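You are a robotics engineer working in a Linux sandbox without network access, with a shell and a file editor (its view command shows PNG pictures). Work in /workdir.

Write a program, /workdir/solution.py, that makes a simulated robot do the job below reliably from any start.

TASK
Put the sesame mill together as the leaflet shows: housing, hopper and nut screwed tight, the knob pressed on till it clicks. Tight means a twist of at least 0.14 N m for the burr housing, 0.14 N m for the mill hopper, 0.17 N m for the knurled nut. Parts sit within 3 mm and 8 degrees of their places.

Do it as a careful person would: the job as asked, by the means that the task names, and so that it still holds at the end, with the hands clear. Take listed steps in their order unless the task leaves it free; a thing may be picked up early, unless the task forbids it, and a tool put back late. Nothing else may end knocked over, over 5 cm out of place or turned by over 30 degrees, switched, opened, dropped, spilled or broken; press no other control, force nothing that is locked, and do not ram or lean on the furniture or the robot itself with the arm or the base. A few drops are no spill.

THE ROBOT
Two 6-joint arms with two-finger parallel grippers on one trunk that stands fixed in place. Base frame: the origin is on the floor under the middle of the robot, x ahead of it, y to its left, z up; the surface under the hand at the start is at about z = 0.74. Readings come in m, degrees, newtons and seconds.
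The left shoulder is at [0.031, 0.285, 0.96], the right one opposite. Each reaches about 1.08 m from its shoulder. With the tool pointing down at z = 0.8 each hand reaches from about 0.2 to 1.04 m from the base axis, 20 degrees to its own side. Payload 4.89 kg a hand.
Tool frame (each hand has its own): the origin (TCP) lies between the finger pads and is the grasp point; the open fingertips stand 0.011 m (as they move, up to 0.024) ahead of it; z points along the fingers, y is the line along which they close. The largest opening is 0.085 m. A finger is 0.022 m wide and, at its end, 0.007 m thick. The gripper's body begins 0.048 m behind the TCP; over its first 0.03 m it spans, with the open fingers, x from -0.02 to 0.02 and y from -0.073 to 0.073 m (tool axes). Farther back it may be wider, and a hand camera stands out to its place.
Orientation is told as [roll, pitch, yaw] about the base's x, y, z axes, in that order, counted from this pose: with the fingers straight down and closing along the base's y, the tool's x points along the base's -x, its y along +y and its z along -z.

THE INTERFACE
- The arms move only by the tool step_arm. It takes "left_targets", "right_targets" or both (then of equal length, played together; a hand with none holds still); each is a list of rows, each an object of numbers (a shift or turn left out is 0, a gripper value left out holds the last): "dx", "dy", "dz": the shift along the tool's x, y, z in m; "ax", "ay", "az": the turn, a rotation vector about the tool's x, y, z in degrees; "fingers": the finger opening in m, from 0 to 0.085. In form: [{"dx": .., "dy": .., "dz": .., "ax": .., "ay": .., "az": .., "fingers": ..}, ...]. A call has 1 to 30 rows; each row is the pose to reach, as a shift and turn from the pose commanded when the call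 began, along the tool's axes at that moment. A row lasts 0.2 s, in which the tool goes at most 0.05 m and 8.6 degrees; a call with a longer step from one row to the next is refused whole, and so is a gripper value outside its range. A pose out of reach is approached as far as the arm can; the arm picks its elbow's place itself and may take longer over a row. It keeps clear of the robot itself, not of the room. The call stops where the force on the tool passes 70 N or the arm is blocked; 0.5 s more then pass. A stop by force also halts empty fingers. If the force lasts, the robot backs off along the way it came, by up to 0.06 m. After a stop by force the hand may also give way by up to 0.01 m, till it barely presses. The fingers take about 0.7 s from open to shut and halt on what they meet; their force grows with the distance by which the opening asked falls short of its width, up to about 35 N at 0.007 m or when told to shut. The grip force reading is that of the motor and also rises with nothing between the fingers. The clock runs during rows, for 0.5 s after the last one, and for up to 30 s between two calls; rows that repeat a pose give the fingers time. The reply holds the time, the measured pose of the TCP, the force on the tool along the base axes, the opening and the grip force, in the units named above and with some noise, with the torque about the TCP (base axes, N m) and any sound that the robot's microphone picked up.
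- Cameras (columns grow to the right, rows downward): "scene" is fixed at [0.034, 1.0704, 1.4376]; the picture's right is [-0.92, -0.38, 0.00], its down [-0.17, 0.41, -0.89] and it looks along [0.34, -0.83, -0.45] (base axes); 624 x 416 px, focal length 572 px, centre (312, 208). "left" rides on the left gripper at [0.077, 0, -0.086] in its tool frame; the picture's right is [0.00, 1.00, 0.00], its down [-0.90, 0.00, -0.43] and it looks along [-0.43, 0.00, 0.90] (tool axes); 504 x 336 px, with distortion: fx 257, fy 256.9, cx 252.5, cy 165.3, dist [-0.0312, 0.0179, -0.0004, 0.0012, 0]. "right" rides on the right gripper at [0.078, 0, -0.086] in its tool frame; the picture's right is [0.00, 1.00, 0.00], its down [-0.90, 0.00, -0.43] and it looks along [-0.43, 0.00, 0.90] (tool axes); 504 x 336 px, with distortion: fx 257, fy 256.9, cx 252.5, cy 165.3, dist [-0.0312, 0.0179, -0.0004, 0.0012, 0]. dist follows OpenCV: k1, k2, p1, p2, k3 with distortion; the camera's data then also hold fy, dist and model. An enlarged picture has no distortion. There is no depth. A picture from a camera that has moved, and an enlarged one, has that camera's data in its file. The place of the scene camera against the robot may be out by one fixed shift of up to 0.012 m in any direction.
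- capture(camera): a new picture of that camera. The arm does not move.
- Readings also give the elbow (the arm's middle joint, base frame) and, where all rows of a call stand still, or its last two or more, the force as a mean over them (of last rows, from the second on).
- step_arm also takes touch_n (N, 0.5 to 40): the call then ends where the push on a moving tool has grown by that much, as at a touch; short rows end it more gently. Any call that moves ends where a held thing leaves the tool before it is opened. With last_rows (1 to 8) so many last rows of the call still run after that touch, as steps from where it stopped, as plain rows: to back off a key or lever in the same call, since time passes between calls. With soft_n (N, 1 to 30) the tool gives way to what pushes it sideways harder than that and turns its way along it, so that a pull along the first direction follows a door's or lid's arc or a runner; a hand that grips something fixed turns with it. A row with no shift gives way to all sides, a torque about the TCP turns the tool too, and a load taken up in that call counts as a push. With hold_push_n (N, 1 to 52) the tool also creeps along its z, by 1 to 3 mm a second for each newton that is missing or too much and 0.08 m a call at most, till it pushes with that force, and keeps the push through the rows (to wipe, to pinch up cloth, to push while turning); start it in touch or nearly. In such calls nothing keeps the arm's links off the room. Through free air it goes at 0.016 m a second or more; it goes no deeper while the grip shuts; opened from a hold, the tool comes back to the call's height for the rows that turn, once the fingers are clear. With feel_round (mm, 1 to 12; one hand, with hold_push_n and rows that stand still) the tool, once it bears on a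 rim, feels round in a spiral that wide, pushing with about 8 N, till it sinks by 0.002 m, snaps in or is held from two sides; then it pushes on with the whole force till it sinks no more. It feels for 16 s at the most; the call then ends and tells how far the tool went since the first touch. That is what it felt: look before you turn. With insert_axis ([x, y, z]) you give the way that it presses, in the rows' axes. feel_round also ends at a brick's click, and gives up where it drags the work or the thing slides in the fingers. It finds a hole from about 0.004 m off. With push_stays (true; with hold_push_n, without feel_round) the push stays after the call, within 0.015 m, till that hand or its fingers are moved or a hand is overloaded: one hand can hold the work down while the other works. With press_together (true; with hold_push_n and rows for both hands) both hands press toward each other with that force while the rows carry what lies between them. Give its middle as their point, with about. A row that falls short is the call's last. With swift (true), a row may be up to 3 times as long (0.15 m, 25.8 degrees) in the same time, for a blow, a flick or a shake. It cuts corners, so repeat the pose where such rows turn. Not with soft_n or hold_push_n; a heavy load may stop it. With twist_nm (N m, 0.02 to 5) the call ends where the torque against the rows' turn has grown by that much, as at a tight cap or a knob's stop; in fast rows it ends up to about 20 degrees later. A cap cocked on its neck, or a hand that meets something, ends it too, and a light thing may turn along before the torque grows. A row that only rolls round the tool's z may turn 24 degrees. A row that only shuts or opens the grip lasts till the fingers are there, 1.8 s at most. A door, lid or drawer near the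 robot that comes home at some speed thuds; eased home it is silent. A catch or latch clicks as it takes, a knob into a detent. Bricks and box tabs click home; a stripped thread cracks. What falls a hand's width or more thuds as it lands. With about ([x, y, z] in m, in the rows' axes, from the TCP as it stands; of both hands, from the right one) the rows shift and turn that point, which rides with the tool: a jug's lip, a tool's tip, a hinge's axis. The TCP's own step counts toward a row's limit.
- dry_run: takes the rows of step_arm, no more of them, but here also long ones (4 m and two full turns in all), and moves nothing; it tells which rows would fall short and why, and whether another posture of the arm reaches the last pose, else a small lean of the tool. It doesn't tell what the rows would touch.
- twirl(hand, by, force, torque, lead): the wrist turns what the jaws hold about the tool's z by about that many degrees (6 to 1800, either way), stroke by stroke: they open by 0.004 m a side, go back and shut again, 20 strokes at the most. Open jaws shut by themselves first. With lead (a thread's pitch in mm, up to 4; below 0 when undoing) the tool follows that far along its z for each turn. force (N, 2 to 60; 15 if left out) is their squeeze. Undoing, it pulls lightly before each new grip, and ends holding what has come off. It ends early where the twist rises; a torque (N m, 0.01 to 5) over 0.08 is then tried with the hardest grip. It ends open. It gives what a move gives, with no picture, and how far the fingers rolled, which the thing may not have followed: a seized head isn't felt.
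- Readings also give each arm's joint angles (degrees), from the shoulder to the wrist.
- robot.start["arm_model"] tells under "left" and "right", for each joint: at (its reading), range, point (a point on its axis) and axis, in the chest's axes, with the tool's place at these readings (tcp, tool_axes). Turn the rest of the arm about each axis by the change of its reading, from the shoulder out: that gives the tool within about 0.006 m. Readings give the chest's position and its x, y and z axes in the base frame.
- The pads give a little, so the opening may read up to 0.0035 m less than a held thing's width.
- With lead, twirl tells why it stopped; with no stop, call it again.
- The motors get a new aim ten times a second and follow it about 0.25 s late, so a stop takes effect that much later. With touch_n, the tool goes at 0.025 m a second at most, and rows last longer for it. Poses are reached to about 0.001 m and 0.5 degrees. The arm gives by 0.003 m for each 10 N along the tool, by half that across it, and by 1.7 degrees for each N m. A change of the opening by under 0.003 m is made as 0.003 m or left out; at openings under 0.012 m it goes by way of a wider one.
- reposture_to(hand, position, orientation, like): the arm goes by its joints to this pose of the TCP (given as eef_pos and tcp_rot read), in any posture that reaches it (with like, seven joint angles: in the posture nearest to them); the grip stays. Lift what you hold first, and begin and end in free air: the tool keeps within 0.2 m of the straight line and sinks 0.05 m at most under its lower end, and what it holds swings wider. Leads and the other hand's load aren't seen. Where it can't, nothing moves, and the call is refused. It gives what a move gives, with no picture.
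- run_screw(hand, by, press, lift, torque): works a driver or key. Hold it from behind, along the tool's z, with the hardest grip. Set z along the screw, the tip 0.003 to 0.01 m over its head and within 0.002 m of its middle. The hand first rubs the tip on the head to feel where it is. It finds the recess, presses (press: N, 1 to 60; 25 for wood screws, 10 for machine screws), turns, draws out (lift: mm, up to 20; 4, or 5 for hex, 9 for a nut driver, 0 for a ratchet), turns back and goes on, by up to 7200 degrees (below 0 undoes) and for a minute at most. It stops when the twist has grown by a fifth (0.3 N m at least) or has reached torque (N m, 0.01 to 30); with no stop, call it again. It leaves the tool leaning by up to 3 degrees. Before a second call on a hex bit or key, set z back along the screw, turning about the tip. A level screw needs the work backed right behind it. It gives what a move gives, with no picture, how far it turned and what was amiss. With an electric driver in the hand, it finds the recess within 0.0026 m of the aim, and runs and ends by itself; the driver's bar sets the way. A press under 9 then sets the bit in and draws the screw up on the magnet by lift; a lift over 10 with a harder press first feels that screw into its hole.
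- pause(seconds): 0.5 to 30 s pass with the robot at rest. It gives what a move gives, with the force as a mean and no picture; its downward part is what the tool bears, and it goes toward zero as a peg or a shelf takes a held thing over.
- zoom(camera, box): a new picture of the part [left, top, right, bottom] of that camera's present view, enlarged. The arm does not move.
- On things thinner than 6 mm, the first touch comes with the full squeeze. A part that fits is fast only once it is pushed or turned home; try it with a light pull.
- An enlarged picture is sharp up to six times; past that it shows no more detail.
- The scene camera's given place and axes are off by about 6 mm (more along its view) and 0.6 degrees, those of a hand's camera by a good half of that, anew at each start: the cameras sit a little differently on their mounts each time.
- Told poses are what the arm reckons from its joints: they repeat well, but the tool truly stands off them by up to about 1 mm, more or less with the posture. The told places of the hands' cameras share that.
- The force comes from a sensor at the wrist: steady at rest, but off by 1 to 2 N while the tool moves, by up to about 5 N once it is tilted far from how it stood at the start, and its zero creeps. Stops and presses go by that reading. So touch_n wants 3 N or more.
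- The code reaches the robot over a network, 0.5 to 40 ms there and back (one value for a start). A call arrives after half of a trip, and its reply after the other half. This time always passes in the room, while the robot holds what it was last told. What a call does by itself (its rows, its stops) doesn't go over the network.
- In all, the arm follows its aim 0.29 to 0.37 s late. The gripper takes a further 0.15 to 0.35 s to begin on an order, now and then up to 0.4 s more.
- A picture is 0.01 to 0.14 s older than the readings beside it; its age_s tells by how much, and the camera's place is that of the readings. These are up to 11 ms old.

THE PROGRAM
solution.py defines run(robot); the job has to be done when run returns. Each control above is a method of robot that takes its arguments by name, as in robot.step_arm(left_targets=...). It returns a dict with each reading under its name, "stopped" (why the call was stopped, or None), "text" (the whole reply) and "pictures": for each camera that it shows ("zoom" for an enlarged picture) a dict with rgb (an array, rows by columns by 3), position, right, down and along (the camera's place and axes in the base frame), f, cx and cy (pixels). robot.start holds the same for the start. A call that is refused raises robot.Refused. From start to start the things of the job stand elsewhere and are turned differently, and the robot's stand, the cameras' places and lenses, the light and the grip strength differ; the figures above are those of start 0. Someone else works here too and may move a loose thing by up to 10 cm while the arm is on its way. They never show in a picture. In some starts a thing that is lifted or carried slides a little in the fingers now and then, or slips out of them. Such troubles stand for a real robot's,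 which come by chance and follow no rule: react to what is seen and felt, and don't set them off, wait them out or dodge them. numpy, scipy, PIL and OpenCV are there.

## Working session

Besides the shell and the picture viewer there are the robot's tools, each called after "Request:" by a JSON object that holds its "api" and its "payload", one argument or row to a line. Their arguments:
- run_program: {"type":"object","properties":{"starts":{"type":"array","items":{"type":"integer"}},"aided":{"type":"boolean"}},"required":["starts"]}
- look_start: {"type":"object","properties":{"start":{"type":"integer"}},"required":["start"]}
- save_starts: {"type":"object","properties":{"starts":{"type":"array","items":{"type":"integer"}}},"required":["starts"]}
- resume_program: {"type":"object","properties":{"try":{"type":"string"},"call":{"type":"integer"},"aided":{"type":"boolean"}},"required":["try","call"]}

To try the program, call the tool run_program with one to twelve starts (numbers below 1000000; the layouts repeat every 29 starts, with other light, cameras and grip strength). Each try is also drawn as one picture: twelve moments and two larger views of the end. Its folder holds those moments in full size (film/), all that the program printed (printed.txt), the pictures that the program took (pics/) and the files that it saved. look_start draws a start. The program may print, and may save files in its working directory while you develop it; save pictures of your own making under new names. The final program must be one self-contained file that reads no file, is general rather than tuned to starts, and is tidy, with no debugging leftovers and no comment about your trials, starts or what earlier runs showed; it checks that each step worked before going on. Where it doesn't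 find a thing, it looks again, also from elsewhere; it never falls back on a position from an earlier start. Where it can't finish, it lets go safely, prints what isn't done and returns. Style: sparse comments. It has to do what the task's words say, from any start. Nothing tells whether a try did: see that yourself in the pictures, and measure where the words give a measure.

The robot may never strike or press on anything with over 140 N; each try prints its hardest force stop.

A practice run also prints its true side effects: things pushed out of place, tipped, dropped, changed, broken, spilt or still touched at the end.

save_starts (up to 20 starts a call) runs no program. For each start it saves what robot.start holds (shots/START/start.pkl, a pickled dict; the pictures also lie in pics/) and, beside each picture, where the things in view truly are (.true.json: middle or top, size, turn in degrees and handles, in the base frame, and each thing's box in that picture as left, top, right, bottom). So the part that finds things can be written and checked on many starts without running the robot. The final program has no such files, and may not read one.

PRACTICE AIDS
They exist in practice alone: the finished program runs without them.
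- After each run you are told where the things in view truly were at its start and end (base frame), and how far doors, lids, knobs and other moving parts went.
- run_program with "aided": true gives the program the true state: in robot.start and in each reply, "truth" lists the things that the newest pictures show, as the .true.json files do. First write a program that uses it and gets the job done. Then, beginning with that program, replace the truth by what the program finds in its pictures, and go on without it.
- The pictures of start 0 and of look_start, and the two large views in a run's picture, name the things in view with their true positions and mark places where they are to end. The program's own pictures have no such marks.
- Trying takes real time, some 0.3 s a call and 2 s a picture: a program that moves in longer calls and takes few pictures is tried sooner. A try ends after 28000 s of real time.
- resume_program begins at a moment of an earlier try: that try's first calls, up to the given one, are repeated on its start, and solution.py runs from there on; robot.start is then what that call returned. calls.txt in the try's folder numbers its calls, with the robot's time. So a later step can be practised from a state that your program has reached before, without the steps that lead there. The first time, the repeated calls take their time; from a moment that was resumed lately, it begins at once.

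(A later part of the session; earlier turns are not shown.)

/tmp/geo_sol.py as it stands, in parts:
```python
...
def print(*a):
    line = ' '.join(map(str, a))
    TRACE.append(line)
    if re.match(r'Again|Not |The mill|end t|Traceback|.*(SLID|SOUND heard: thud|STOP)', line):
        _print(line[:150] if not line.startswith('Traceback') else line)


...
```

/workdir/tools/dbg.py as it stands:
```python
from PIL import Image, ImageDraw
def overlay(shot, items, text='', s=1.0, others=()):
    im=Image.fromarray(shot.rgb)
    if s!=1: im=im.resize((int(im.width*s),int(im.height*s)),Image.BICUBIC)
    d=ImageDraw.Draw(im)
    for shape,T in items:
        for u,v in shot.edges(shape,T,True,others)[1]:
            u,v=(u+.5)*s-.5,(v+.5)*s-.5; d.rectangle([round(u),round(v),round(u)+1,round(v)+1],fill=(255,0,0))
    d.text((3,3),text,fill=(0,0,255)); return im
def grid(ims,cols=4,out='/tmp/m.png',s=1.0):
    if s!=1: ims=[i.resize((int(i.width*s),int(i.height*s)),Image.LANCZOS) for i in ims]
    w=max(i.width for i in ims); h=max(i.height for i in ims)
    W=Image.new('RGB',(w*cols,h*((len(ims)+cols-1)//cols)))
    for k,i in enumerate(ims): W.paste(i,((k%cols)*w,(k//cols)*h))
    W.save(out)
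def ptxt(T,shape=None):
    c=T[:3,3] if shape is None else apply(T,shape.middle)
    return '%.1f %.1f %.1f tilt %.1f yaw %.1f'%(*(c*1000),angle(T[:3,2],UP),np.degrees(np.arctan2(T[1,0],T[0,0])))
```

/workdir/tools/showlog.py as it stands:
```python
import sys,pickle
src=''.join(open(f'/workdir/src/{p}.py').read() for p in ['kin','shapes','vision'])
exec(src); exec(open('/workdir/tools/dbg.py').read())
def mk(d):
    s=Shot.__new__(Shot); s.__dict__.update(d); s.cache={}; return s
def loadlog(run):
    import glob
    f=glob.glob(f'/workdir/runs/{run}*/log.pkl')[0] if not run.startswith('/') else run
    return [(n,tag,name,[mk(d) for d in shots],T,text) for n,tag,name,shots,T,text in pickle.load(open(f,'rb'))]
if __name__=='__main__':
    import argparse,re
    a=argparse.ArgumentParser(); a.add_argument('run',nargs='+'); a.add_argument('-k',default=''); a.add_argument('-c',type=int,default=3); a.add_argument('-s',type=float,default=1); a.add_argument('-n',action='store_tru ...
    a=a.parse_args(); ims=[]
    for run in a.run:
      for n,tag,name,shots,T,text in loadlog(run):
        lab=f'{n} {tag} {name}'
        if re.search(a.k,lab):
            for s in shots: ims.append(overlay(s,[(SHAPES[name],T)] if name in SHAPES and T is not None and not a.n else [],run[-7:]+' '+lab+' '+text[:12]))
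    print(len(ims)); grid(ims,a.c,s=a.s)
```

View /workdir/runs/043_start97/film.png

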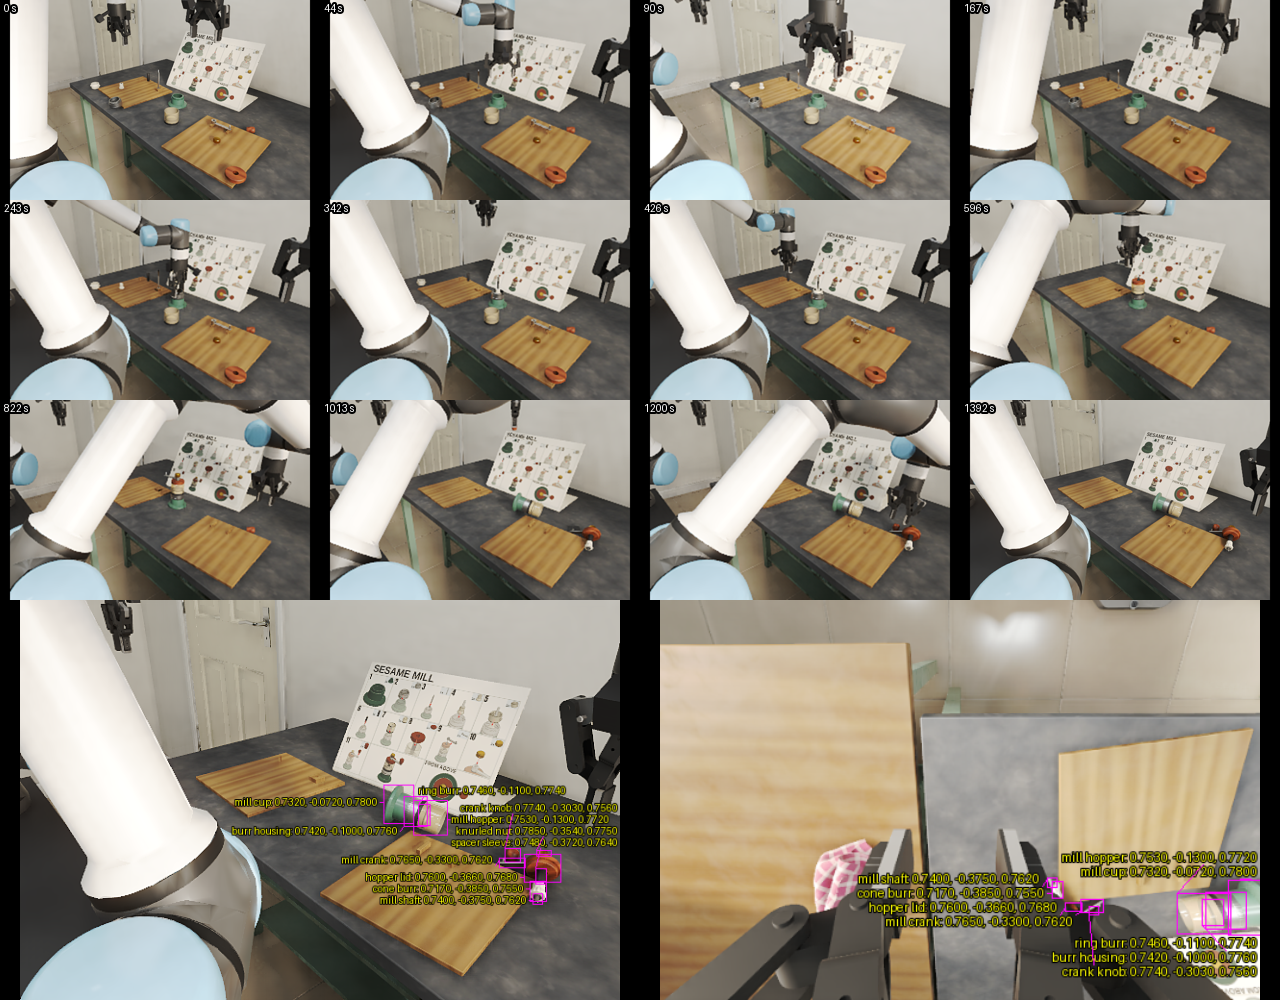

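```bash
cd /workdir && grep -E "lowered knob|crank crank|press|SOUND|twists" runs/043_start*/trace.txt | cut -c10-170; echo; grep -E "lowered knob" runs/03[4-9]_start*/trace.txt runs/03[4-9]_start*/printed.txt 2>/dev/null | cut -c6-140
```

```text
start101/trace.txt:[324] crank crank (613.0 -30.9 863.3 t6.9>93 y92.7) match 0.59
start101/trace.txt:[415] twists [0.23 0.19 0.29 0.25 0.18 0.3  0.28 0.16 0.27]
start101/trace.txt:[453] crank crank (608.5 -30.2 863.4 t0.1>-55 y88.3) match 0.40
start101/trace.txt:[458] lowered knob left -1.4 palm -59.2 True [-0.1  0.5  1. ]
start101/trace.txt:[466] press 14 [ 0.1  1.3 13.5] (611.3 37.9 917.3 t0.5>-170 y-1.4) False
start101/trace.txt:[467] SOUND heard: snap
start101/trace.txt:[467] press 24 [-0.3  3.4 24.2] (612.1 38.9 916.3 t1.0>-165 y-1.5) True
start107/trace.txt:[333] crank crank (630.6 -13.7 863.5 t7.1>93 y92.5) match 0.62
start107/trace.txt:[442] twists [0.04 0.21 0.12 0.14 0.12 0.21 0.18 0.2  0.12 0.24 0.14 0.2  0.27 0.1  0.19 0.17 0.22 0.15]
start107/trace.txt:[480] crank crank (629.1 -13.4 863.6 t1.3>92 y89.3) match 0.41
start107/trace.txt:[485] lowered knob left -0.1 palm -58.0 True [-0.6 -0.2  1.3]
start107/trace.txt:[493] press 14 [-0.7  1.3 13.7] (630.3 53.8 918.1 t0.6>-163 y-1.1) False
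start107/trace.txt:[494] SOUND heard: snap
start107/trace.txt:[494] press 24 [-0.5  2.3 23.3] (630.6 55.1 916.4 t1.0>-157 y-1.1) True
start88/trace.txt:[339] crank crank (513.5 24.0 864.2 t5.9>95 y92.2) match 0.61
start88/trace.txt:[430] twists [0.09 0.23 0.15 0.09 0.24 0.17 0.21 0.22 0.17]
start88/trace.txt:[486] crank crank (512.3 24.1 864.2 t3.0>92 y89.3) match 0.41
start88/trace.txt:[491] lowered knob left 2.5 palm -55.4 True [-0.3  2.6  2.5]
start88/trace.txt:[495] crank crank (512.4 24.3 864.2 t0.5>88 y89.4) match 0.41
start88/trace.txt:[500] lowered knob left -1.0 palm -58.3 True [-0.6 -0.1  2.7]
start88/trace.txt:[508] press 14 [-0.4  2.1 12.5] (513.7 92.8 918.3 t0.1>179 y-0.6) False
start88/trace.txt:[509] SOUND heard: snap
start88/trace.txt:[509] press 24 [ 0.1  4.9 22.4] (515.0 94.1 916.2 t0.8>-136 y-0.6) True
start90/trace.txt:[338] crank crank (600.8 -69.0 863.7 t7.1>94 y94.1) match 0.56
start90/trace.txt:[429] twists [0.15 0.28 0.23 0.18 0.26 0.23 0.31 0.17 0.24]
start90/trace.txt:[468] crank crank (598.6 -69.6 863.8 t2.2>93 y92.4) match 0.40
start90/trace.txt:[473] lowered knob left 0.7 palm -55.7 True [0.3 0.9 1.6]
start90/trace.txt:[481] press 14 [-0.2  2.3 13.3] (597.3 -1.9 917.3 t0.5>-178 y2.4) False
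start90/trace.txt:[482] SOUND heard: snap
start90/trace.txt:[482] press 24 [-0.9  4.2 24.3] (598.0 -0.2 915.2 t0.7>-162 y2.3) True
start93/trace.txt:[403] crank crank (469.6 -80.2 864.0 t7.5>94 y93.1) match 0.58
start93/trace.txt:[548] twists [0.1  0.21 0.13 0.1  0.19 0.11 0.19 0.18 0.11 0.14 0.16 0.15 0.14 0.17 0.09 0.14 0.18 0.08 0.16 0.09 0.16 0.15 0.14 0.15 0.13 0.25
start93/trace.txt:[589] crank crank (468.3 -79.0 864.1 t0.5>102 y91.1) match 0.40
start93/trace.txt:[594] lowered knob left -1.4 palm -58.3 True [-0.3  1.1  0.3]
start93/trace.txt:[602] press 14 [-1.1  2.9 14.1] (468.5 -10.8 917.5 t0.5>-157 y1.1) False
start93/trace.txt:[603] SOUND heard: snap
start93/trace.txt:[603] press 24 [-0.9  5.8 21. ] (468.6 -9.4 915.2 t1.1>-111 y1.2) True
start94/trace.txt:[367] crank crank (514.0 -62.5 864.0 t7.0>96 y92.8) match 0.58
start94/trace.txt:[516] twists [0.1  0.2  0.11 0.08 0.18 0.11 0.2  0.13 0.19 0.1  0.2  0.12 0.07 0.18 0.13 0.17 0.17 0.11 0.13 0.13 0.13 0.11 0.15 0.12 0.13 0.19
start94/trace.txt:[554] crank crank (512.4 -61.7 864.0 t0.6>88 y88.3) match 0.41
start94/trace.txt:[559] lowered knob left -0.3 palm -58.1 True [-0.1 -0.2  1.3]
start94/trace.txt:[567] press 14 [-0.5  0.3 13.2] (515.9 6.0 918.1 t0.4>-137 y-1.7) False
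start94/trace.txt:[568] SOUND heard: snap
start94/trace.txt:[568] press 24 [-0.4  3.7 21.9] (516.3 7.1 916.4 t1.1>-130 y-1.7) True
start97/trace.txt:[365] crank crank (700.3 36.9 863.8 t6.2>102 y100.7) match 0.60
start97/trace.txt:[456] twists [0.32 0.2  0.3  0.35 0.13 0.29 0.27 0.31 0.24]
start97/trace.txt:[498] crank crank (696.5 38.0 863.7 t4.0>101 y97.2) match 0.42
start97/trace.txt:[503] lowered knob left 3.4 palm -53.5 True [-0.2  0.5  1.3]
start97/trace.txt:[507] crank crank (697.2 37.9 863.7 t3.9>101 y97.5) match 0.39
start97/trace.txt:[512] lowered knob left 3.3 palm -53.6 True [0.8 1.1 1.4]
start97/trace.txt:[534] crank crank (696.9 37.8 863.7 t4.1>101 y96.5) match 0.40
start97/trace.txt:[539] lowered knob left 4.0 palm -54.6 True [0.3 0.5 1.7]
start97/trace.txt:[543] crank crank (696.9 37.8 863.7 t4.1>98 y95.7) match 0.39
start97/trace.txt:[548] SOUND heard: snap
start97/trace.txt:[548] lowered knob left 3.3 palm -54.5 True [ 0.8 -0.7 -0.4]
start97/trace.txt:[550] SOUND heard: pop
start98/trace.txt:[598] crank crank (608.6 -56.7 863.2 t7.2>93 y94.8) match 0.64
start98/trace.txt:[689] twists [0.31 0.29 0.24 0.18 0.33 0.24 0.14 0.29 0.26]
start98/trace.txt:[781] crank crank (607.3 -56.0 863.2 t3.3>87 y89.9) match 0.40
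start98/trace.txt:[786] lowered knob left 2.4 palm -49.2 True [-0.1 -0.6  1.5]
start98/trace.txt:[790] crank crank (607.3 -56.1 863.3 t3.0>87 y89.4) match 0.39
start98/trace.txt:[795] lowered knob left 13.2 palm -49.6 True [-0.4 -0.6  0.1]
start98/trace.txt:[817] crank crank (607.4 -56.7 863.3 t4.0>87 y89.0) match 0.41
start98/trace.txt:[822] lowered knob left 3.0 palm -54.7 True [-0.2 -0.3  1.2]
start98/trace.txt:[826] crank crank (607.5 -56.2 863.3 t3.5>88 y88.5) match 0.41
start98/trace.txt:[831] lowered knob left 3.2 palm -55.0 True [-0.5  0.4  1.9]
start98/trace.txt:[874] crank crank (607.6 -56.4 863.3 t4.2>87 y87.6) match 0.41
start98/trace.txt:[879] lowered knob left 3.4 palm -53.6 True [-0.6  0.5  2. ]
start98/trace.txt:[883] crank crank (607.4 -56.1 863.3 t3.9>89 y86.9) match 0.41
start98/trace.txt:[888] lowered knob left -2.1 palm -53.9 True [-0.2  0.3  1.7]
start98/trace.txt:[896] press 14 [-0.5  0.8 12.3] (611.9 12.4 917.4 t0.6>167 y-3.1) False
start98/trace.txt:[897] SOUND heard: snap
start98/trace.txt:[897] press 24 [ 0.   2.7 23.6] (612.4 13.3 916.4 t0.8>-169 y-3.1) True

034_start15/trace.txt:[458] lowered knob left -1.2 palm -59.1 True [-1.6 -1.3  1.8]
034_start18/trace.txt:[442] lowered knob left -2.1 palm -59.9 True [-0.2 -1.4  1.9]
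037_start37/trace.txt:[604] lowered knob left -1.4 palm -55.7 True [-0.2 -0.1  1.2]
037_start38/trace.txt:[441] lowered knob left -0.4 palm -58.3 True [ 0.4 -1.1  1.3]
037_start42/trace.txt:[450] lowered knob left -1.9 palm -58.5 True [ 0.2 -0.3  2. ]
037_start50/trace.txt:[588] lowered knob left -0.9 palm -57.8 True [-1.7 -0.5  2.3]
039_start60/trace.txt:[556] lowered knob left -2.1 palm -57.6 False [-0.1 -0.5  5.1]
039_start60/trace.txt:[565] lowered knob left -2.8 palm -58.4 False [-0.5 -0.9  4.5]
039_start60/trace.txt:[592] lowered knob left -2.8 palm -58.3 False [-0.2 -0.6  4.6]
039_start60/trace.txt:[601] lowered knob left -1.6 palm -57.2 True [-0.8 -0.6  1.6]
039_start62/trace.txt:[500] lowered knob left -1.4 palm -58.1 True [0.4 0.7 1.6]
039_start63/trace.txt:[524] lowered knob left -2.0 palm -59.5 True [ 0.2 -0.5  1.6]
039_start70/trace.txt:[793] lowered knob left 13.3 palm -50.3 True [ 0.7 -1.2  1.3]
039_start70/trace.txt:[802] lowered knob left 13.6 palm -49.8 True [ 0.7 -1.2  1.3]
039_start70/trace.txt:[829] lowered knob left 14.8 palm -47.3 True [ 0.2 -0.7  1.1]
039_start70/trace.txt:[838] lowered knob left 14.9 palm -47.3 True [ 0.8 -0.8  0.8]
039_start70/trace.txt:[865] lowered knob left 14.7 palm -49.6 True [ 0.8 -1.1  1. ]
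039_start70/trace.txt:[874] lowered knob left 13.9 palm -50.2 True [ 0.5 -1.4  1. ]
039_start70/trace.txt:[918] lowered knob left 14.4 palm -48.1 True [ 0.3 -1.3  1. ]
039_start70/trace.txt:[927] lowered knob left 14.4 palm -47.9 True [ 0.6 -1.5  1.1]
039_start70/trace.txt:[954] lowered knob left 15.1 palm -49.0 True [ 0.4 -1.3  1.3]
039_start70/trace.txt:[962] lowered knob left 14.9 palm -49.2 True [ 0.6 -1.6  1.5]
039_start70/trace.txt:[989] lowered knob left 14.3 palm -48.7 True [ 1.  -1.3  1.7]
039_start70/trace.txt:[998] lowered knob left 14.7 palm -48.2 True [ 0.7 -0.5  2. ]
039_start70/trace.txt:[1040] lowered knob left 14.7 palm -47.7 True [ 0.3 -1.5  1.6]
039_start70/trace.txt:[1049] lowered knob left 14.8 palm -47.5 True [ 0.3 -1.5  1.7]
039_start70/trace.txt:[1076] lowered knob left 14.7 palm -50.2 True [ 0.2 -1.3  1.3]
039_start70/trace.txt:[1085] lowered knob left 14.4 palm -50.3 True [ 0.2 -1.7  1.5]
039_start74/trace.txt:[526] lowered knob left -1.4 palm -57.2 True [ 0.3 -0.9  2. ]
039_start75/trace.txt:[480] lowered knob left -0.4 palm -57.3 True [ 0.2 -1.1  1.5]
039_start77/trace.txt:[570] lowered knob left -2.1 palm -58.8 True [-0.2  0.1  1.2]
039_start82/trace.txt:[482] lowered knob left -0.4 palm -55.1 True [-0.2 -0.2  1.6]
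```

```bash
cd /workdir && for s in 93 94; do echo == $s; awk '/pre_ring/{f=1} /pre_sleeve/{f=0} f' runs/043_start$s/trace.txt | cut -c1-190; grep -E "mill housing|check cone|lowered cone" runs/043_start$s/trace.txt | head -4 | cut -c1-150; done; echo; grep -E "lowered ring" runs/043_start*/trace.txt runs/039_start*/trace.txt | cut -c6-140
```

```text
== 93
[178] snapshot pre_ring t=323
[182] locate ring (311.2 187.5 750.2 t0.0>-156 y-157.9) match 0.69 0.70 free (311.3 187.6 750.1 t0.2>-140 y-120.1)
[189] gripped ring 0.0408 merit 16.4 (311.3 187.9 790.9 t0.0>0 y7.0)
[192] mill housing (469.0 -79.7 778.9 t0.0>99 y-55.8) match 0.71
[193] held ring (487.6 -133.4 905.3 t0.6>90 y124.5) kept match 0.59 (-0.1 -0.4 -40.7 t0.0>-163 y-164.9) -> (-0.4 0.3 -40.8 t0.4>163 y-164.5) kept 0.58
[197] lowered ring left 14.3 palm 7.0 True [-0.2  0.4 -0.9]
[200] mill housing (468.8 -80.6 778.9 t0.0>90 y-55.9) match 0.71
[201] held ring (487.7 -135.1 906.1 t2.7>104 y123.9) kept match 0.63 (-0.4 0.3 -40.8 t0.4>163 y-164.5) -> (0.3 0.3 -40.6 t2.5>176 y-164.6) kept 0.46
[205] lowered ring left 15.1 palm 7.2 True [-0.4  1.4  0.3]
[208] held ring (312.2 188.1 771.2 t2.5>-174 y-158.4) kept match 0.56 (0.3 0.3 -40.6 t2.5>176 y-164.6) -> (1.3 0.3 -40.5 t5.1>176 y-165.0) kept 0.37
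Again: the ring does not go into its place.
[216] locate ring (311.7 187.3 749.8 t0.0>-179 y-158.0) match 0.69 0.69 free (311.8 187.4 749.7 t0.3>-169 y-150.2)
[223] gripped ring 0.0408 merit 16.4 (311.8 186.5 789.4 t0.2>-146 y7.0)
[226] mill housing (469.0 -81.0 778.9 t0.1>103 y-55.9) match 0.73
[227] held ring (487.7 -136.0 903.5 t0.6>17 y124.4) kept match 0.59 (-0.1 0.8 -39.6 t0.2>27 y-165.0) -> (-0.5 0.2 -39.8 t0.3>126 y-164.7) kept 0.57
[231] lowered ring left 15.1 palm 8.0 True [ 0.   0.5 -0.5]
[234] mill housing (468.9 -81.6 778.9 t0.0>98 y-55.8) match 0.71
[235] held ring (488.0 -136.2 906.2 t1.9>102 y123.9) kept match 0.61 (-0.5 0.2 -39.8 t0.3>126 y-164.7) -> (-0.1 0.2 -39.5 t1.8>169 y-164.7) kept 0.53
[239] lowered ring left 15.3 palm 8.3 True [-0.2  0.3  0.1]
[242] held ring (313.1 187.8 770.6 t1.5>167 y-159.4) SLID match 0.41 (-0.1 0.2 -39.5 t1.8>169 y-164.7) -> (1.5 0.0 -39.5 t3.5>166 y-166.2) kept 0.25
Again: the ring does not go into its place.
[250] locate ring (311.2 187.5 750.2 t0.0>-160 y-157.4) match 0.65 0.70 free (311.4 187.6 750.2 t0.5>-132 y-150.1)
[257] gripped ring 0.0408 merit 16.4 (312.3 187.9 791.2 t0.4>-98 y-7.7)
[260] mill housing (468.8 -81.8 778.9 t0.1>88 y-55.7) match 0.72
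[261] held ring (472.3 -139.3 902.9 t0.2>17 y124.3) kept match 0.60 (-1.0 -0.8 -41.0 t0.4>90 y-149.7) -> (-1.3 0.2 -41.2 t0.3>127 y-149.4) kept 0.59
[265] lowered ring left 14.6 palm 6.6 True [0.2 0.2 0. ]
[268] mill housing (468.6 -82.1 778.9 t0.1>94 y-55.8) match 0.72
[269] held ring (472.1 -138.7 906.0 t0.2>61 y124.3) kept match 0.62 (-1.3 0.2 -41.2 t0.3>127 y-149.4) -> (-1.3 0.2 -41.2 t0.3>127 y-149.4) kept 0.62
[273] lowered ring left 7.0 palm 6.6 False [-0.4  0.3  0. ]
[276] check ring (469.1 -82.0 792.8 t0.4>29 y127.3) match 0.68 up -0.3
[149] mill housing (469.0 -79.7 778.9 t0.0>159 y-55.7) match 0.74
[170] mill housing (468.8 -79.7 778.9 t0.0>169 y-55.7) match 0.70
[175] lowered cone left 9.0 palm 8.3 False [-0.1  0.2  0.9]
[178] check cone (468.6 -79.7 793.0 t0.2>141 y-30.4) match 0.59 up -0.7
== 94
[185] snapshot pre_ring t=328
[189] locate ring (526.6 353.9 750.2 t0.0>-108 y-114.7) match 0.70 0.69 free (526.7 354.0 750.1 t0.5>-101 y-150.0)
[196] gripped ring 0.0407 merit 18.0 (526.2 354.3 791.2 t0.5>132 y5.4)
[199] mill housing (512.9 -63.4 778.9 t0.0>-108 y78.8) match 0.76
[200] held ring (567.9 -44.9 907.3 t0.5>-29 y-101.2) kept match 0.58 (0.2 -0.2 -41.0 t0.5>-53 y-120.1) -> (0.2 -0.2 -41.2 t0.8>-70 y-120.1) kept 0.57
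[204] lowered ring left 14.7 palm 6.6 True [-0.1  0.4 -1.5]
[207] mill housing (513.0 -63.5 778.8 t0.0>-93 y78.7) match 0.76
[208] held ring (568.2 -44.6 905.5 t0.8>-54 y-101.1) kept match 0.57 (0.2 -0.2 -41.2 t0.8>-70 y-120.1) -> (0.2 -0.2 -41.2 t0.8>-71 y-120.1) kept 0.57
[212] lowered ring left 14.1 palm 6.6 True [ 0.5  0.4 -1.4]
[215] held ring (525.7 354.1 770.7 t0.4>-10 y-114.5) kept match 0.57 (0.2 -0.2 -41.2 t0.8>-71 y-120.1) -> (0.2 -0.2 -41.2 t0.8>-70 y-120.0) kept 0.57
Again: the ring does not go into its place.
[223] locate ring (526.6 353.8 750.7 t0.0>-134 y65.4) match 0.72 0.69 free (526.6 353.9 750.7 t0.3>-130 y150.0)
[229] gripped ring 0.0407 merit 18.0 (527.1 353.4 790.5 t0.3>51 y5.5)
[232] mill housing (513.3 -63.4 778.9 t0.0>-126 y78.7) match 0.76
[233] held ring (568.9 -45.6 905.6 t0.4>-87 y78.5) kept match 0.59 (-0.3 0.6 -39.8 t0.3>-135 y59.9) -> (-0.2 -0.3 -40.8 t0.5>-121 y59.8) kept 0.50
[237] lowered ring left 6.5 palm 7.0 False [ 0.1  0.7 -0.1]
[240] check ring (513.3 -64.0 793.6 t0.4>-83 y77.7) match 0.64 up 0.6
[155] mill housing (513.0 -63.7 778.8 t0.0>-95 y78.7) match 0.79
[176] mill housing (512.9 -63.6 778.8 t0.0>-62 y78.7) match 0.74
[182] lowered cone left 8.5 palm 8.1 False [-0.5  0.1 -0.2]
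[185] check cone (512.7 -63.7 793.6 t0.2>-121 y-30.1) match 0.63 up -0.0

043_start101/trace.txt:[197] lowered ring left 6.5 palm 6.7 False [-0.4  0.5 -0.8]
043_start107/trace.txt:[203] lowered ring left 6.0 palm 6.2 False [ 0.5  0.4 -0.6]
043_start88/trace.txt:[211] lowered ring left 8.8 palm 8.1 False [ 0.1 -0.1 -0.9]
043_start90/trace.txt:[201] lowered ring left 14.7 palm 7.6 True [-0.7  0.8  1.2]
043_start90/trace.txt:[209] lowered ring left 7.7 palm 7.4 False [-0.2  0.6  0.7]
043_start93/trace.txt:[197] lowered ring left 14.3 palm 7.0 True [-0.2  0.4 -0.9]
043_start93/trace.txt:[205] lowered ring left 15.1 palm 7.2 True [-0.4  1.4  0.3]
043_start93/trace.txt:[231] lowered ring left 15.1 palm 8.0 True [ 0.   0.5 -0.5]
043_start93/trace.txt:[239] lowered ring left 15.3 palm 8.3 True [-0.2  0.3  0.1]
043_start93/trace.txt:[265] lowered ring left 14.6 palm 6.6 True [0.2 0.2 0. ]
043_start93/trace.txt:[273] lowered ring left 7.0 palm 6.6 False [-0.4  0.3  0. ]
043_start94/trace.txt:[204] lowered ring left 14.7 palm 6.6 True [-0.1  0.4 -1.5]
043_start94/trace.txt:[212] lowered ring left 14.1 palm 6.6 True [ 0.5  0.4 -1.4]
043_start94/trace.txt:[237] lowered ring left 6.5 palm 7.0 False [ 0.1  0.7 -0.1]
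043_start97/trace.txt:[234] lowered ring left 7.5 palm 7.0 False [ 0.5  0.  -0.2]
043_start98/trace.txt:[451] lowered ring left 6.4 palm 6.5 False [-0.7 -0.5 -0.9]
039_start60/trace.txt:[224] lowered ring left 15.6 palm 7.8 True [-0.7  0.9  0.2]
039_start60/trace.txt:[232] lowered ring left 8.3 palm 7.9 False [ 0.7 -0.1 -0.1]
039_start62/trace.txt:[237] lowered ring left 7.3 palm 7.6 False [ 0.4 -0.2 -1.2]
039_start63/trace.txt:[215] lowered ring left 14.1 palm 6.2 True [ 0.4 -0.5 -1.2]
039_start63/trace.txt:[223] lowered ring left 6.5 palm 6.2 False [ 0.5  0.  -0.3]
039_start70/trace.txt:[286] lowered ring left 6.7 palm 6.4 False [0.2 0.  0.4]
039_start74/trace.txt:[243] lowered ring left 8.4 palm 7.9 False [-0.3  0.3  0.8]
039_start75/trace.txt:[198] lowered ring left 7.1 palm 7.5 False [ 0.3  0.  -0.2]
039_start77/trace.txt:[287] lowered ring left 7.8 palm 7.7 False [-0.6 -0.2 -0.7]
039_start82/trace.txt:[202] lowered ring left 6.5 palm 7.1 False [ 0.1 -0.6 -0.4]
```

```bash
cd /workdir && cut -c1-200 runs/043_start98/trace.txt | grep -v "stroke" | sed -n 15,175p | grep -v glance
```

```text
[96] snapshot pre_housing t=184
[101] locate housing (452.6 470.9 740.7 t0.0>170 y150.0) match 0.76 0.68 free (452.9 470.8 740.7 t0.5>161 y-0.0)
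[108] gripped housing 0.058 merit 17.9 (452.4 471.0 771.2 t0.1>-180 y0.1)
[109] STOP 0.0439 0.0851 stopped in row 3 (left hand): the held thing left the tool; the commanded pose is now the measured one
Again: the housing slipped out.
[136] locate housing (452.1 475.8 740.9 t0.0>175 y151.7) match 0.76 0.67 free (452.2 475.7 740.9 t0.3>169 y0.0)
[143] gripped housing 0.0575 merit 17.9 (451.6 475.8 771.2 t0.2>92 y1.6)
[147] mill cup (606.7 -56.4 740.0 t0.0>-92 y0.0) match 0.78
[148] held housing (585.7 -0.7 805.6 t0.3>15 y-100.0) kept match 0.74 (0.5 0.1 -30.3 t0.2>-91 y150.1) -> (0.6 -0.1 -30.6 t0.3>-153 y150.1) kept 0.73
[152] lowered housing left 5.1 palm -69.3 True [-0.9 -0.2  0.9]
[152] snapshot housing_on t=297
[174] snapshot pre_shaft t=339
[178] locate shaft (607.2 189.3 750.9 t0.0>-159 y-29.1) match 0.68 0.50 free (607.3 189.3 751.1 t0.3>180 y-0.0)
[185] gripped shaft 0.0071 merit 18.0 (607.4 189.2 846.2 t0.2>-180 y0.5)
[188] mill housing (608.2 -57.6 778.1 t0.0>-179 y79.1) match 0.76
[189] held shaft (662.2 -56.6 826.2 t0.9>7 y-29.2) kept match 0.53 (-0.6 0.1 -95.3 t0.2>-1 y-29.6) -> (-0.9 -0.2 -94.9 t0.6>3 y-29.2) kept 0.47
[193] lowered shaft left 2.3 palm -112.4 True [ 0.6 -0.4  1.6]
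[196] mill housing (608.2 -57.7 778.1 t0.0>-179 y79.1) match 0.75
[197] held shaft (665.5 -58.4 825.6 t0.6>10 y-29.4) kept match 0.45 (-0.9 -0.2 -94.9 t0.6>3 y-29.2) -> (-1.0 -0.2 -94.9 t0.8>-2 y-29.4) kept 0.45
[201] lowered shaft left 2.4 palm -112.4 True [ 0.5 -0.7  1.2]
[204] held shaft (607.6 190.2 770.5 t0.5>-26 y-29.6) kept match 0.46 (-1.0 -0.2 -94.9 t0.8>-2 y-29.4) -> (-2.1 -0.2 -95.3 t1.4>-0 y-29.5) kept 0.40
Again: the shaft does not go into its place.
[212] locate shaft (666.8 203.0 763.9 t104.1>-177 y70.1) match 0.36 0.10 free (666.8 202.9 764.1 t104.1>-177 y1.3)
Again: the shaft is not where it was.
[268] locate shaft (598.5 187.4 765.6 t101.0>-177 y73.5) match 0.55 0.56 free (598.5 187.4 765.7 t101.0>-177 y1.3)
[275] gripped shaft 0.0071 merit 13.0 (529.0 183.2 773.7 t47.1>-177 y3.7)
[278] mill housing (607.9 -58.1 778.1 t0.0>-96 y79.2) match 0.76
[279] held shaft (656.2 24.0 824.0 t47.3>-121 y-157.7) SLID match 0.48 (41.5 0.1 -56.5 t53.9>180 y137.9) -> (36.9 -0.6 -61.2 t47.2>180 y142.1) kept 0.39
[283] lowered shaft left 10.4 palm -86.1 True [-3.2 -0.8  1.5]
[286] mill housing (608.1 -57.8 778.1 t0.1>-110 y79.1) match 0.78
[287] held shaft (655.7 24.2 827.4 t47.2>-120 y-157.7) kept match 0.48 (36.9 -0.6 -61.2 t47.2>180 y142.1) -> (37.0 -0.3 -61.1 t47.3>-180 y142.4) kept 0.48
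[291] lowered shaft left 10.3 palm -86.1 True [-2.4 -1.3  1.5]
[294] held shaft (598.8 187.9 786.6 t100.9>-177 y73.6) kept match 0.59 (37.0 -0.3 -61.1 t47.3>-180 y142.4) -> (37.0 -0.5 -61.0 t47.4>180 y142.1) kept 0.59
Again: the shaft does not go into its place.
[385] locate shaft (600.4 188.4 760.8 t92.9>-177 y88.1) match 0.63 0.46 free (600.8 188.4 760.0 t92.9>-177 y-1.6)
[392] gripped shaft 0.0069 merit 18.0 (532.9 184.5 777.9 t35.0>-177 y2.4)
[395] mill housing (608.0 -58.0 778.1 t0.0>-103 y79.1) match 0.76
[396] held shaft (660.6 33.7 828.8 t63.3>-120 y-172.3) SLID match 0.52 (45.6 0.6 -52.8 t57.9>-179 y133.1) -> (48.5 -0.3 -50.6 t63.2>-180 y128.0) kept 0.40
[401] lowered shaft left 5.6 palm -83.6 True [ 2.5  1.1 -1.6]
[404] mill housing (608.3 -57.3 778.1 t0.0>79 y79.1) match 0.75
[405] held shaft (607.3 -163.8 827.6 t63.1>89 y37.8) kept match 0.35 (48.5 -0.3 -50.6 t63.2>-180 y128.0) -> (48.5 -0.7 -50.6 t63.2>180 y127.6) kept 0.35
[409] lowered shaft left -3.3 palm -83.6 True [2.3 0.8 0.8]
[411] snapshot pre_cone t=764
[415] locate cone (515.1 285.5 748.8 t0.0>-180 y-21.9) match 0.61 0.71 free (515.5 285.5 749.1 t1.4>-175 y-0.0)
[420] gripped cone 0.0179 merit 18.0 (515.1 285.7 787.9 t0.1>143 y8.1)
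[423] mill housing (608.3 -57.8 778.1 t0.0>-168 y79.1) match 0.69
[424] shaft tip (608.2 -57.9 779.1 t0.0>-71 y36.3) match 0.58
[425] held cone (665.7 -49.7 904.9 t0.3>-62 y-23.5) kept match 0.66 (-0.1 -0.2 -39.1 t0.1>-45 y-30.0) -> (-0.2 -0.0 -39.1 t0.5>-40 y-30.7) kept 0.64
[429] lowered cone left 8.9 palm 8.1 False [-0.2  0.  -0.6]
[432] check cone (608.2 -57.5 792.8 t0.2>177 y-23.7) match 0.62 up -0.1
[432] snapshot pre_ring t=797
[436] locate ring (571.7 60.5 741.1 t0.0>-145 y-22.2) match 0.74 0.78 free (571.8 60.5 741.0 t0.2>-139 y-89.9)
[443] gripped ring 0.0407 merit 18.0 (571.9 61.1 781.6 t0.5>-86 y-7.3)
[446] mill housing (608.2 -57.5 778.0 t0.1>98 y79.1) match 0.76
[447] held ring (611.3 -115.8 903.4 t0.3>172 y-98.4) kept match 0.56 (-0.0 -1.0 -40.5 t0.5>101 y-14.9) -> (-0.1 -0.1 -41.3 t0.2>-136 y-12.3) kept 0.51
[451] lowered ring left 6.4 palm 6.5 False [-0.7 -0.5 -0.9]
[454] check ring (608.1 -57.5 792.8 t0.2>169 y-99.2) match 0.68 up 0.6
[454] snapshot pre_sleeve t=832
[458] locate sleeve (639.5 314.1 749.1 t0.0>-157 y0.0) match 0.82 0.71 free (639.6 314.2 749.1 t0.1>-136 y0.0)
[465] gripped sleeve 0.0147 merit 18.0 (640.1 313.6 798.5 t0.5>-127 y-0.2)
[468] mill housing (608.3 -57.8 778.1 t0.0>6 y79.1) match 0.71
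[469] shaft tip (608.1 -57.4 779.1 t0.0>-152 y37.2) match 0.60
[470] held sleeve (664.9 -58.8 902.4 t0.4>60 y0.2) kept match 0.67 (-0.9 0.2 -49.4 t0.5>53 y0.2) -> (-0.7 -0.4 -49.8 t0.4>45 y0.4) kept 0.66
[474] lowered sleeve left 0.7 palm -27.4 True [-0.1 -0.5  1.2]
[476] snapshot pre_hopper t=866
[481] locate hopper (406.4 -98.5 740.4 t0.0>146 y0.0) match 0.63 0.68 free (406.5 -98.6 740.3 t0.2>146 y0.0)
[488] gripped hopper 0.058 merit 18.0 (406.3 -98.5 790.2 t0.0>0 y0.1)
[491] mill housing (608.0 -57.8 778.1 t0.0>127 y79.1) match 0.64
[492] held hopper (587.9 -3.6 904.5 t0.2>-102 y110.0) kept match 0.60 (0.1 -0.0 -49.9 t0.0>146 y-0.1) -> (0.0 0.1 -49.9 t0.1>-172 y-0.1) kept 0.60
[496] lowered hopper left 4.8 palm -10.3 True [ 0.4 -0.5  0.5]
[496] snapshot hopper_on t=906
[518] snapshot pre_lid t=948
[522] locate lid (382.0 -418.5 747.3 t16.9>-145 y150.2) match 0.83 0.71 free (382.0 -418.5 747.3 t16.9>-145 y150.2)
stand up 17.76834995926156 (384.1 -423.6 779.0 t18.4>-28 y5.0) (410.0 -471.9 739.8 t0.0>40 y150.0) (419.6 -471.9 770.6 t30.0>0 y0.0)
[529] gripped lid 0.0573 merit 18.0 (384.4 -423.5 779.3 t18.4>-28 y4.9)
[532] held lid (410.6 -471.2 759.4 t1.9>-132 y151.5) kept match 0.85 (6.7 -0.2 -31.8 t29.9>180 y146.4) -> (7.4 0.1 -31.5 t31.3>-178 y147.8) kept 0.83
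[540] locate lid (409.3 -471.4 740.4 t0.0>154 y-0.0) match 0.84 0.72 free (409.3 -471.4 740.4 t0.2>136 y-0.0)
[547] gripped lid 0.058 merit 16.5 (409.8 -471.5 767.9 t0.1>45 y-0.1)
[550] mill hopper (609.0 -57.7 800.5 t0.0>80 y-0.0) match 0.69
[551] shaft tip (609.1 -57.1 779.1 t0.0>-73 y33.2) match 0.56
[552] held lid (666.8 -58.5 903.8 t0.3>-95 y-0.0) kept match 0.78 (-0.5 0.1 -27.5 t0.1>-135 y0.1) -> (-0.4 0.1 -27.5 t0.2>-143 y0.1) kept 0.78
[556] lowered lid left 0.2 palm -31.0 True [-0.3  0.   1.5]
[558] snapshot pre_crank t=1011
[562] locate crank (613.6 -219.7 758.3 t0.0>-93 y-90.1) match 0.79 0.76 free (613.5 -219.6 758.5 t0.3>-108 y-90.0)
[569] gripped crank 0.0189 merit 14.3 (612.7 -219.2 784.9 t0.1>-0 y-90.1)
[573] mill lid (609.8 -58.1 843.6 t0.0>-114 y-0.0) match 0.77
[574] shaft tip (609.3 -57.6 779.1 t0.0>-95 y36.3) match 0.45
[575] held crank (605.0 0.8 905.2 t0.0>-60 y93.6) kept match 0.70 (0.5 0.9 -26.6 t0.1>-89 y0.0) -> (0.5 0.2 -26.6 t0.1>-103 y0.4) kept 0.70
[579] lowered crank left -0.4 palm -49.8 True [-0.3 -0.2  1.6]
[582] snapshot pre_nut t=1054
[586] locate nut (516.8 -319.4 748.9 t0.0>179 y0.0) match 0.80 0.65 free (517.2 -319.4 748.8 t1.7>-170 y0.0)
[593] gripped nut 0.0239 merit 18.0 (517.1 -319.4 776.0 t0.0>0 y-0.3)
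[596] mill lid (609.3 -57.7 843.6 t0.0>-135 y-0.0) match 0.68
[597] shaft tip (608.6 -56.1 779.1 t0.0>-34 y60.5) match 0.42
[598] crank crank (608.6 -56.7 863.2 t7.2>93 y94.8) match 0.64
[599] held nut (605.5 -1.4 904.7 t0.3>-160 y94.9) kept match 0.63 (-0.3 -0.0 -27.1 t0.0>179 y0.3) -> (-0.3 0.2 -27.1 t0.1>-175 y0.3) kept 0.63
[603] lowered nut left 6.2 palm -62.1 True [-0.3 -0.2  1.2]
[603] snapshot nut_on t=1086
[689] twists [0.31 0.29 0.24 0.18 0.33 0.24 0.14 0.29 0.26]
[694] snapshot pre_knob t=1261
[698] locate knob (554.7 -432.1 749.4 t80.8>-105 y-107.8) match 0.76 0.76 free (554.7 -432.1 749.4 t80.8>-105 y-107.8)
stand up 17.059931238209554 (548.2 -456.6 767.6 t22.8>-105 y75.3) (550.9 -446.4 739.8 t0.0>97 y-120.5) (557.9 -434.4 767.7 t58.0>60 y60.0)
[705] gripped knob 0.0237 merit 18.0 (548.6 -456.2 767.8 t22.7>-105 y75.0)
[708] held knob (551.6 -446.5 760.5 t0.5>127 y-120.9) kept match 0.76 (15.8 0.4 -26.6 t58.1>-180 y179.1) -> (15.7 0.1 -25.9 t58.1>180 y178.8) kept 0.66
[716] locate knob (550.4 -447.2 739.6 t0.0>-127 y-0.0) match 0.80 0.79 free (550.4 -447.1 739.5 t0.2>-124 y-0.0)
[723] gripped knob 0.0239 merit 18.0 (550.3 -446.8 774.4 t0.2>90 y-0.2)
[725] STOP 0.0396 0.0 stopped in row 12 (right hand): the held thing left the tool; the commanded pose is now the measured one
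Again: the knob slipped out.
[752] locate knob (503.7 -289.0 759.4 t83.7>52 y47.2) match 0.64 0.52 free (503.7 -289.0 759.4 t83.7>52 y47.2)
stand up 16.732050927476354 (522.3 -265.3 775.9 t48.7>52 y51.9) (512.9 -277.3 748.8 t0.0>-39 y89.5) (512.9 -290.4 780.6 t35.0>-90 y90.0)
[759] gripped knob 0.0237 merit 18.0 (522.7 -265.4 775.7 t48.9>52 y52.3)
[762] held knob (512.6 -277.7 769.0 t0.3>-149 y90.3) kept match 0.75 (-7.6 0.3 -33.6 t34.8>0 y-1.0) -> (-7.4 0.1 -33.5 t34.6>1 y-0.2) kept 0.75
[770] locate knob (512.5 -277.2 748.8 t0.0>124 y89.8) match 0.77 0.62 free (512.7 -277.6 748.6 t1.4>117 y89.8)
[777] gripped knob 0.0237 merit 18.0 (512.0 -277.4 784.4 t0.4>-124 y0.0)
[780] mill lid (607.4 -56.4 843.5 t0.0>179 y-0.0) match 0.58
[781] crank crank (607.3 -56.0 863.2 t3.3>87 y89.9) match 0.40
[782] held knob (659.7 9.3 917.5 t0.5>-23 y89.8) SLID match 0.78 (0.4 0.1 -35.7 t0.4>56 y89.8) -> (0.4 0.1 -29.9 t0.3>31 y89.8) kept 0.10
[786] lowered knob left 2.4 palm -49.2 True [-0.1 -0.6  1.5]
[789] mill lid (607.4 -56.5 843.6 t0.0>129 y-0.0) match 0.59
[790] crank crank (607.3 -56.1 863.3 t3.0>87 y89.4) match 0.39
[791] held knob (666.1 10.3 909.9 t0.3>32 y89.8) kept match 0.78 (0.4 0.1 -29.9 t0.3>31 y89.8) -> (0.4 0.1 -29.9 t0.3>29 y89.8) kept 0.78
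[795] lowered knob left 13.2 palm -49.6 True [-0.4 -0.6  0.1]
[798] held knob (511.6 -276.9 769.0 t0.3>15 y89.7) kept match 0.69 (0.4 0.1 -29.9 t0.3>29 y89.8) -> (0.4 0.1 -29.9 t0.3>28 y89.7) kept 0.69
Again: the knob does not go into its place.
[806] locate knob (511.7 -276.8 749.1 t0.0>123 y89.8) match 0.77 0.65 free (512.0 -277.2 749.0 t1.4>134 y89.8)
[813] gripped knob 0.0237 merit 18.0 (511.8 -276.8 784.9 t0.2>-64 y-0.4)
[816] mill lid (607.3 -56.4 843.6 t0.0>116 y-0.0) match 0.59
[817] crank crank (607.4 -56.7 863.3 t4.0>87 y89.0) match 0.41
[818] held knob (665.8 10.5 910.1 t0.4>58 y90.2) kept match 0.80 (-0.0 -0.2 -35.8 t0.2>117 y90.2) -> (-0.2 0.0 -36.0 t0.3>86 y90.1) kept 0.76
[822] lowered knob left 3.0 palm -54.7 True [-0.2 -0.3  1.2]
[825] mill lid (607.5 -56.5 843.6 t0.0>140 y-0.0) match 0.59
```

```bash
cd /workdir && cat > /tmp/st.py <<'EOF'
import glob,re,collections
d=collections.defaultdict(list)
for f in sorted(glob.glob('runs/03[2-9]_*/')+glob.glob('runs/04*_*/')):
    import os
    p=f+'trace.txt' if os.path.exists(f+'trace.txt') else f+'printed.txt'
    if not os.path.exists(p): continue
    for l in open(p):
        m=re.search(r'lowered (\w+) left (\S+) palm (\S+) (\w+)',l)
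        if m: d[m[1]].append(float(m[2])-max(float(m[3]),0))
for k,v in d.items(): print(k,len(v),' '.join('%.1f'%x for x in sorted(v)))
EOF
python /tmp/st.py; grep -h "twists" -A1 runs/043_start9[34]/trace.txt; grep -n "stroke" runs/043_start94/trace.txt | tail -5 | cut -c1-150
```

```text
housing 37 3.9 4.0 4.1 4.3 4.5 4.5 4.5 4.5 4.6 4.6 4.6 4.7 4.7 4.7 4.8 4.8 4.8 4.8 4.8 4.9 4.9 4.9 4.9 5.0 5.0 5.0 5.0 5.1 5.1 5.1 5.1 5.3 5.6 6.3 6.8 6.9 7.3
shaft 45 -3.3 -2.5 -0.8 -0.6 -0.6 -0.6 -0.5 -0.4 -0.4 -0.4 -0.4 -0.2 0.0 0.1 0.1 0.2 0.2 0.2 0.3 0.3 0.4 0.5 0.5 0.5 0.5 0.5 0.7 0.7 0.9 1.0 1.1 1.5 1.7 2.3 2.4 2.4 2.4 2.5 2.9 2.9 3.3 4.1 5.6 10.3 10.4
cone 30 -0.8 -0.5 -0.3 -0.3 -0.3 -0.2 -0.2 -0.2 -0.1 -0.1 0.0 0.0 0.0 0.0 0.1 0.2 0.3 0.3 0.3 0.4 0.4 0.4 0.5 0.5 0.5 0.5 0.6 0.7 0.7 0.8
ring 43 -0.6 -0.5 -0.4 -0.4 -0.3 -0.3 -0.3 -0.3 -0.2 -0.2 -0.2 -0.1 -0.1 0.0 0.1 0.2 0.3 0.3 0.3 0.3 0.3 0.4 0.4 0.4 0.4 0.5 0.5 0.5 0.5 0.6 0.7 0.8 0.9 7.0 7.1 7.1 7.3 7.5 7.8 7.9 7.9 8.0 8.1
sleeve 29 -1.1 -1.1 -1.0 -0.6 0.0 -0.0 0.0 -0.0 0.2 0.3 0.3 0.3 0.3 0.4 0.6 0.7 0.7 0.7 0.7 0.9 0.9 1.0 1.2 1.2 1.2 1.5 63.9 64.8 65.2
hopper 28 4.1 4.2 4.3 4.3 4.3 4.3 4.4 4.4 4.4 4.5 4.6 4.6 4.6 4.6 4.6 4.6 4.8 4.8 4.8 4.8 4.9 5.0 5.0 5.0 5.1 5.3 6.9 10.8
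lid 26 -0.7 -0.7 -0.6 -0.6 -0.4 -0.3 -0.2 -0.2 -0.2 -0.2 -0.2 -0.2 -0.1 -0.1 0.0 0.0 0.0 0.1 0.2 0.2 0.2 0.2 0.2 0.3 0.4 0.4
crank 26 -1.1 -0.5 -0.5 -0.5 -0.4 -0.4 -0.4 -0.4 -0.4 -0.3 -0.3 -0.3 -0.3 -0.3 -0.2 -0.2 -0.2 -0.1 -0.1 -0.1 -0.0 0.1 0.3 0.4 0.6 1.1
nut 25 5.5 5.5 5.7 5.7 5.7 5.7 5.8 5.9 5.9 6.0 6.1 6.2 6.2 6.2 6.2 6.2 6.3 6.3 6.4 6.5 6.5 6.5 6.6 6.8 8.2
knob 50 -2.8 -2.8 -2.1 -2.1 -2.1 -2.1 -2.0 -1.9 -1.6 -1.4 -1.4 -1.4 -1.4 -1.4 -1.2 -1.0 -0.9 -0.7 -0.4 -0.4 -0.4 -0.3 -0.1 0.7 2.4 2.5 3.0 3.2 3.3 3.3 3.4 3.4 4.0 13.2 13.3 13.6 13.9 14.3 14.4 14.4 14.4 14.7 14.7 14.7 14.7 14.8 14.8 14.9 14.9 15.1
[548] twists [0.1  0.21 0.13 0.1  0.19 0.11 0.19 0.18 0.11 0.14 0.16 0.15 0.14 0.17 0.09 0.14 0.18 0.08 0.16 0.09 0.16 0.15 0.14 0.15 0.13 0.25 0.12 0.18 0.09 0.2  0.2  0.14 0.18 0.12 0.18 0.12]
[553] snapshot pre_knob t=962
--
[516] twists [0.1  0.2  0.11 0.08 0.18 0.11 0.2  0.13 0.19 0.1  0.2  0.12 0.07 0.18 0.13 0.17 0.17 0.11 0.13 0.13 0.13 0.11 0.15 0.12 0.13 0.19 0.07 0.16 0.12 0.18 0.17 0.12 0.14 0.12 0.23 0.11]
[521] snapshot pre_knob t=908
109:[428] stroke 2023 False foot 0.9 [-0.6 -0.4  0. ] [ 0.04 -0.06  0.03] 0.024
110:[432] stroke 2173 False foot 0.7 [-0.5 -1.3 -0.1] [-0.02 -0.17  0.03] 0.0235
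111:[436] stroke 2323 False foot 0.2 [-1.1 -0.3  0.2] [ 0.07 -0.1   0.09] 0.024
112:[440] stroke 2473 False foot -0.4 [-1.3  0.1  0. ] [ 0.14 -0.01  0.07] 0.0235
113:[444] stroke 2501 True foot 0.0 [ 2.4 -0.2 -0.2] [ 0.04 -0.12 -0.17] 0.024
```

```bash
cd /workdir && python tools/showlog.py 043_start97 043_start98 043_start93 043_start88 -k "^(498|365|781|817|589|486) crank" -c 3 -s 0.9
```

```text
6
```

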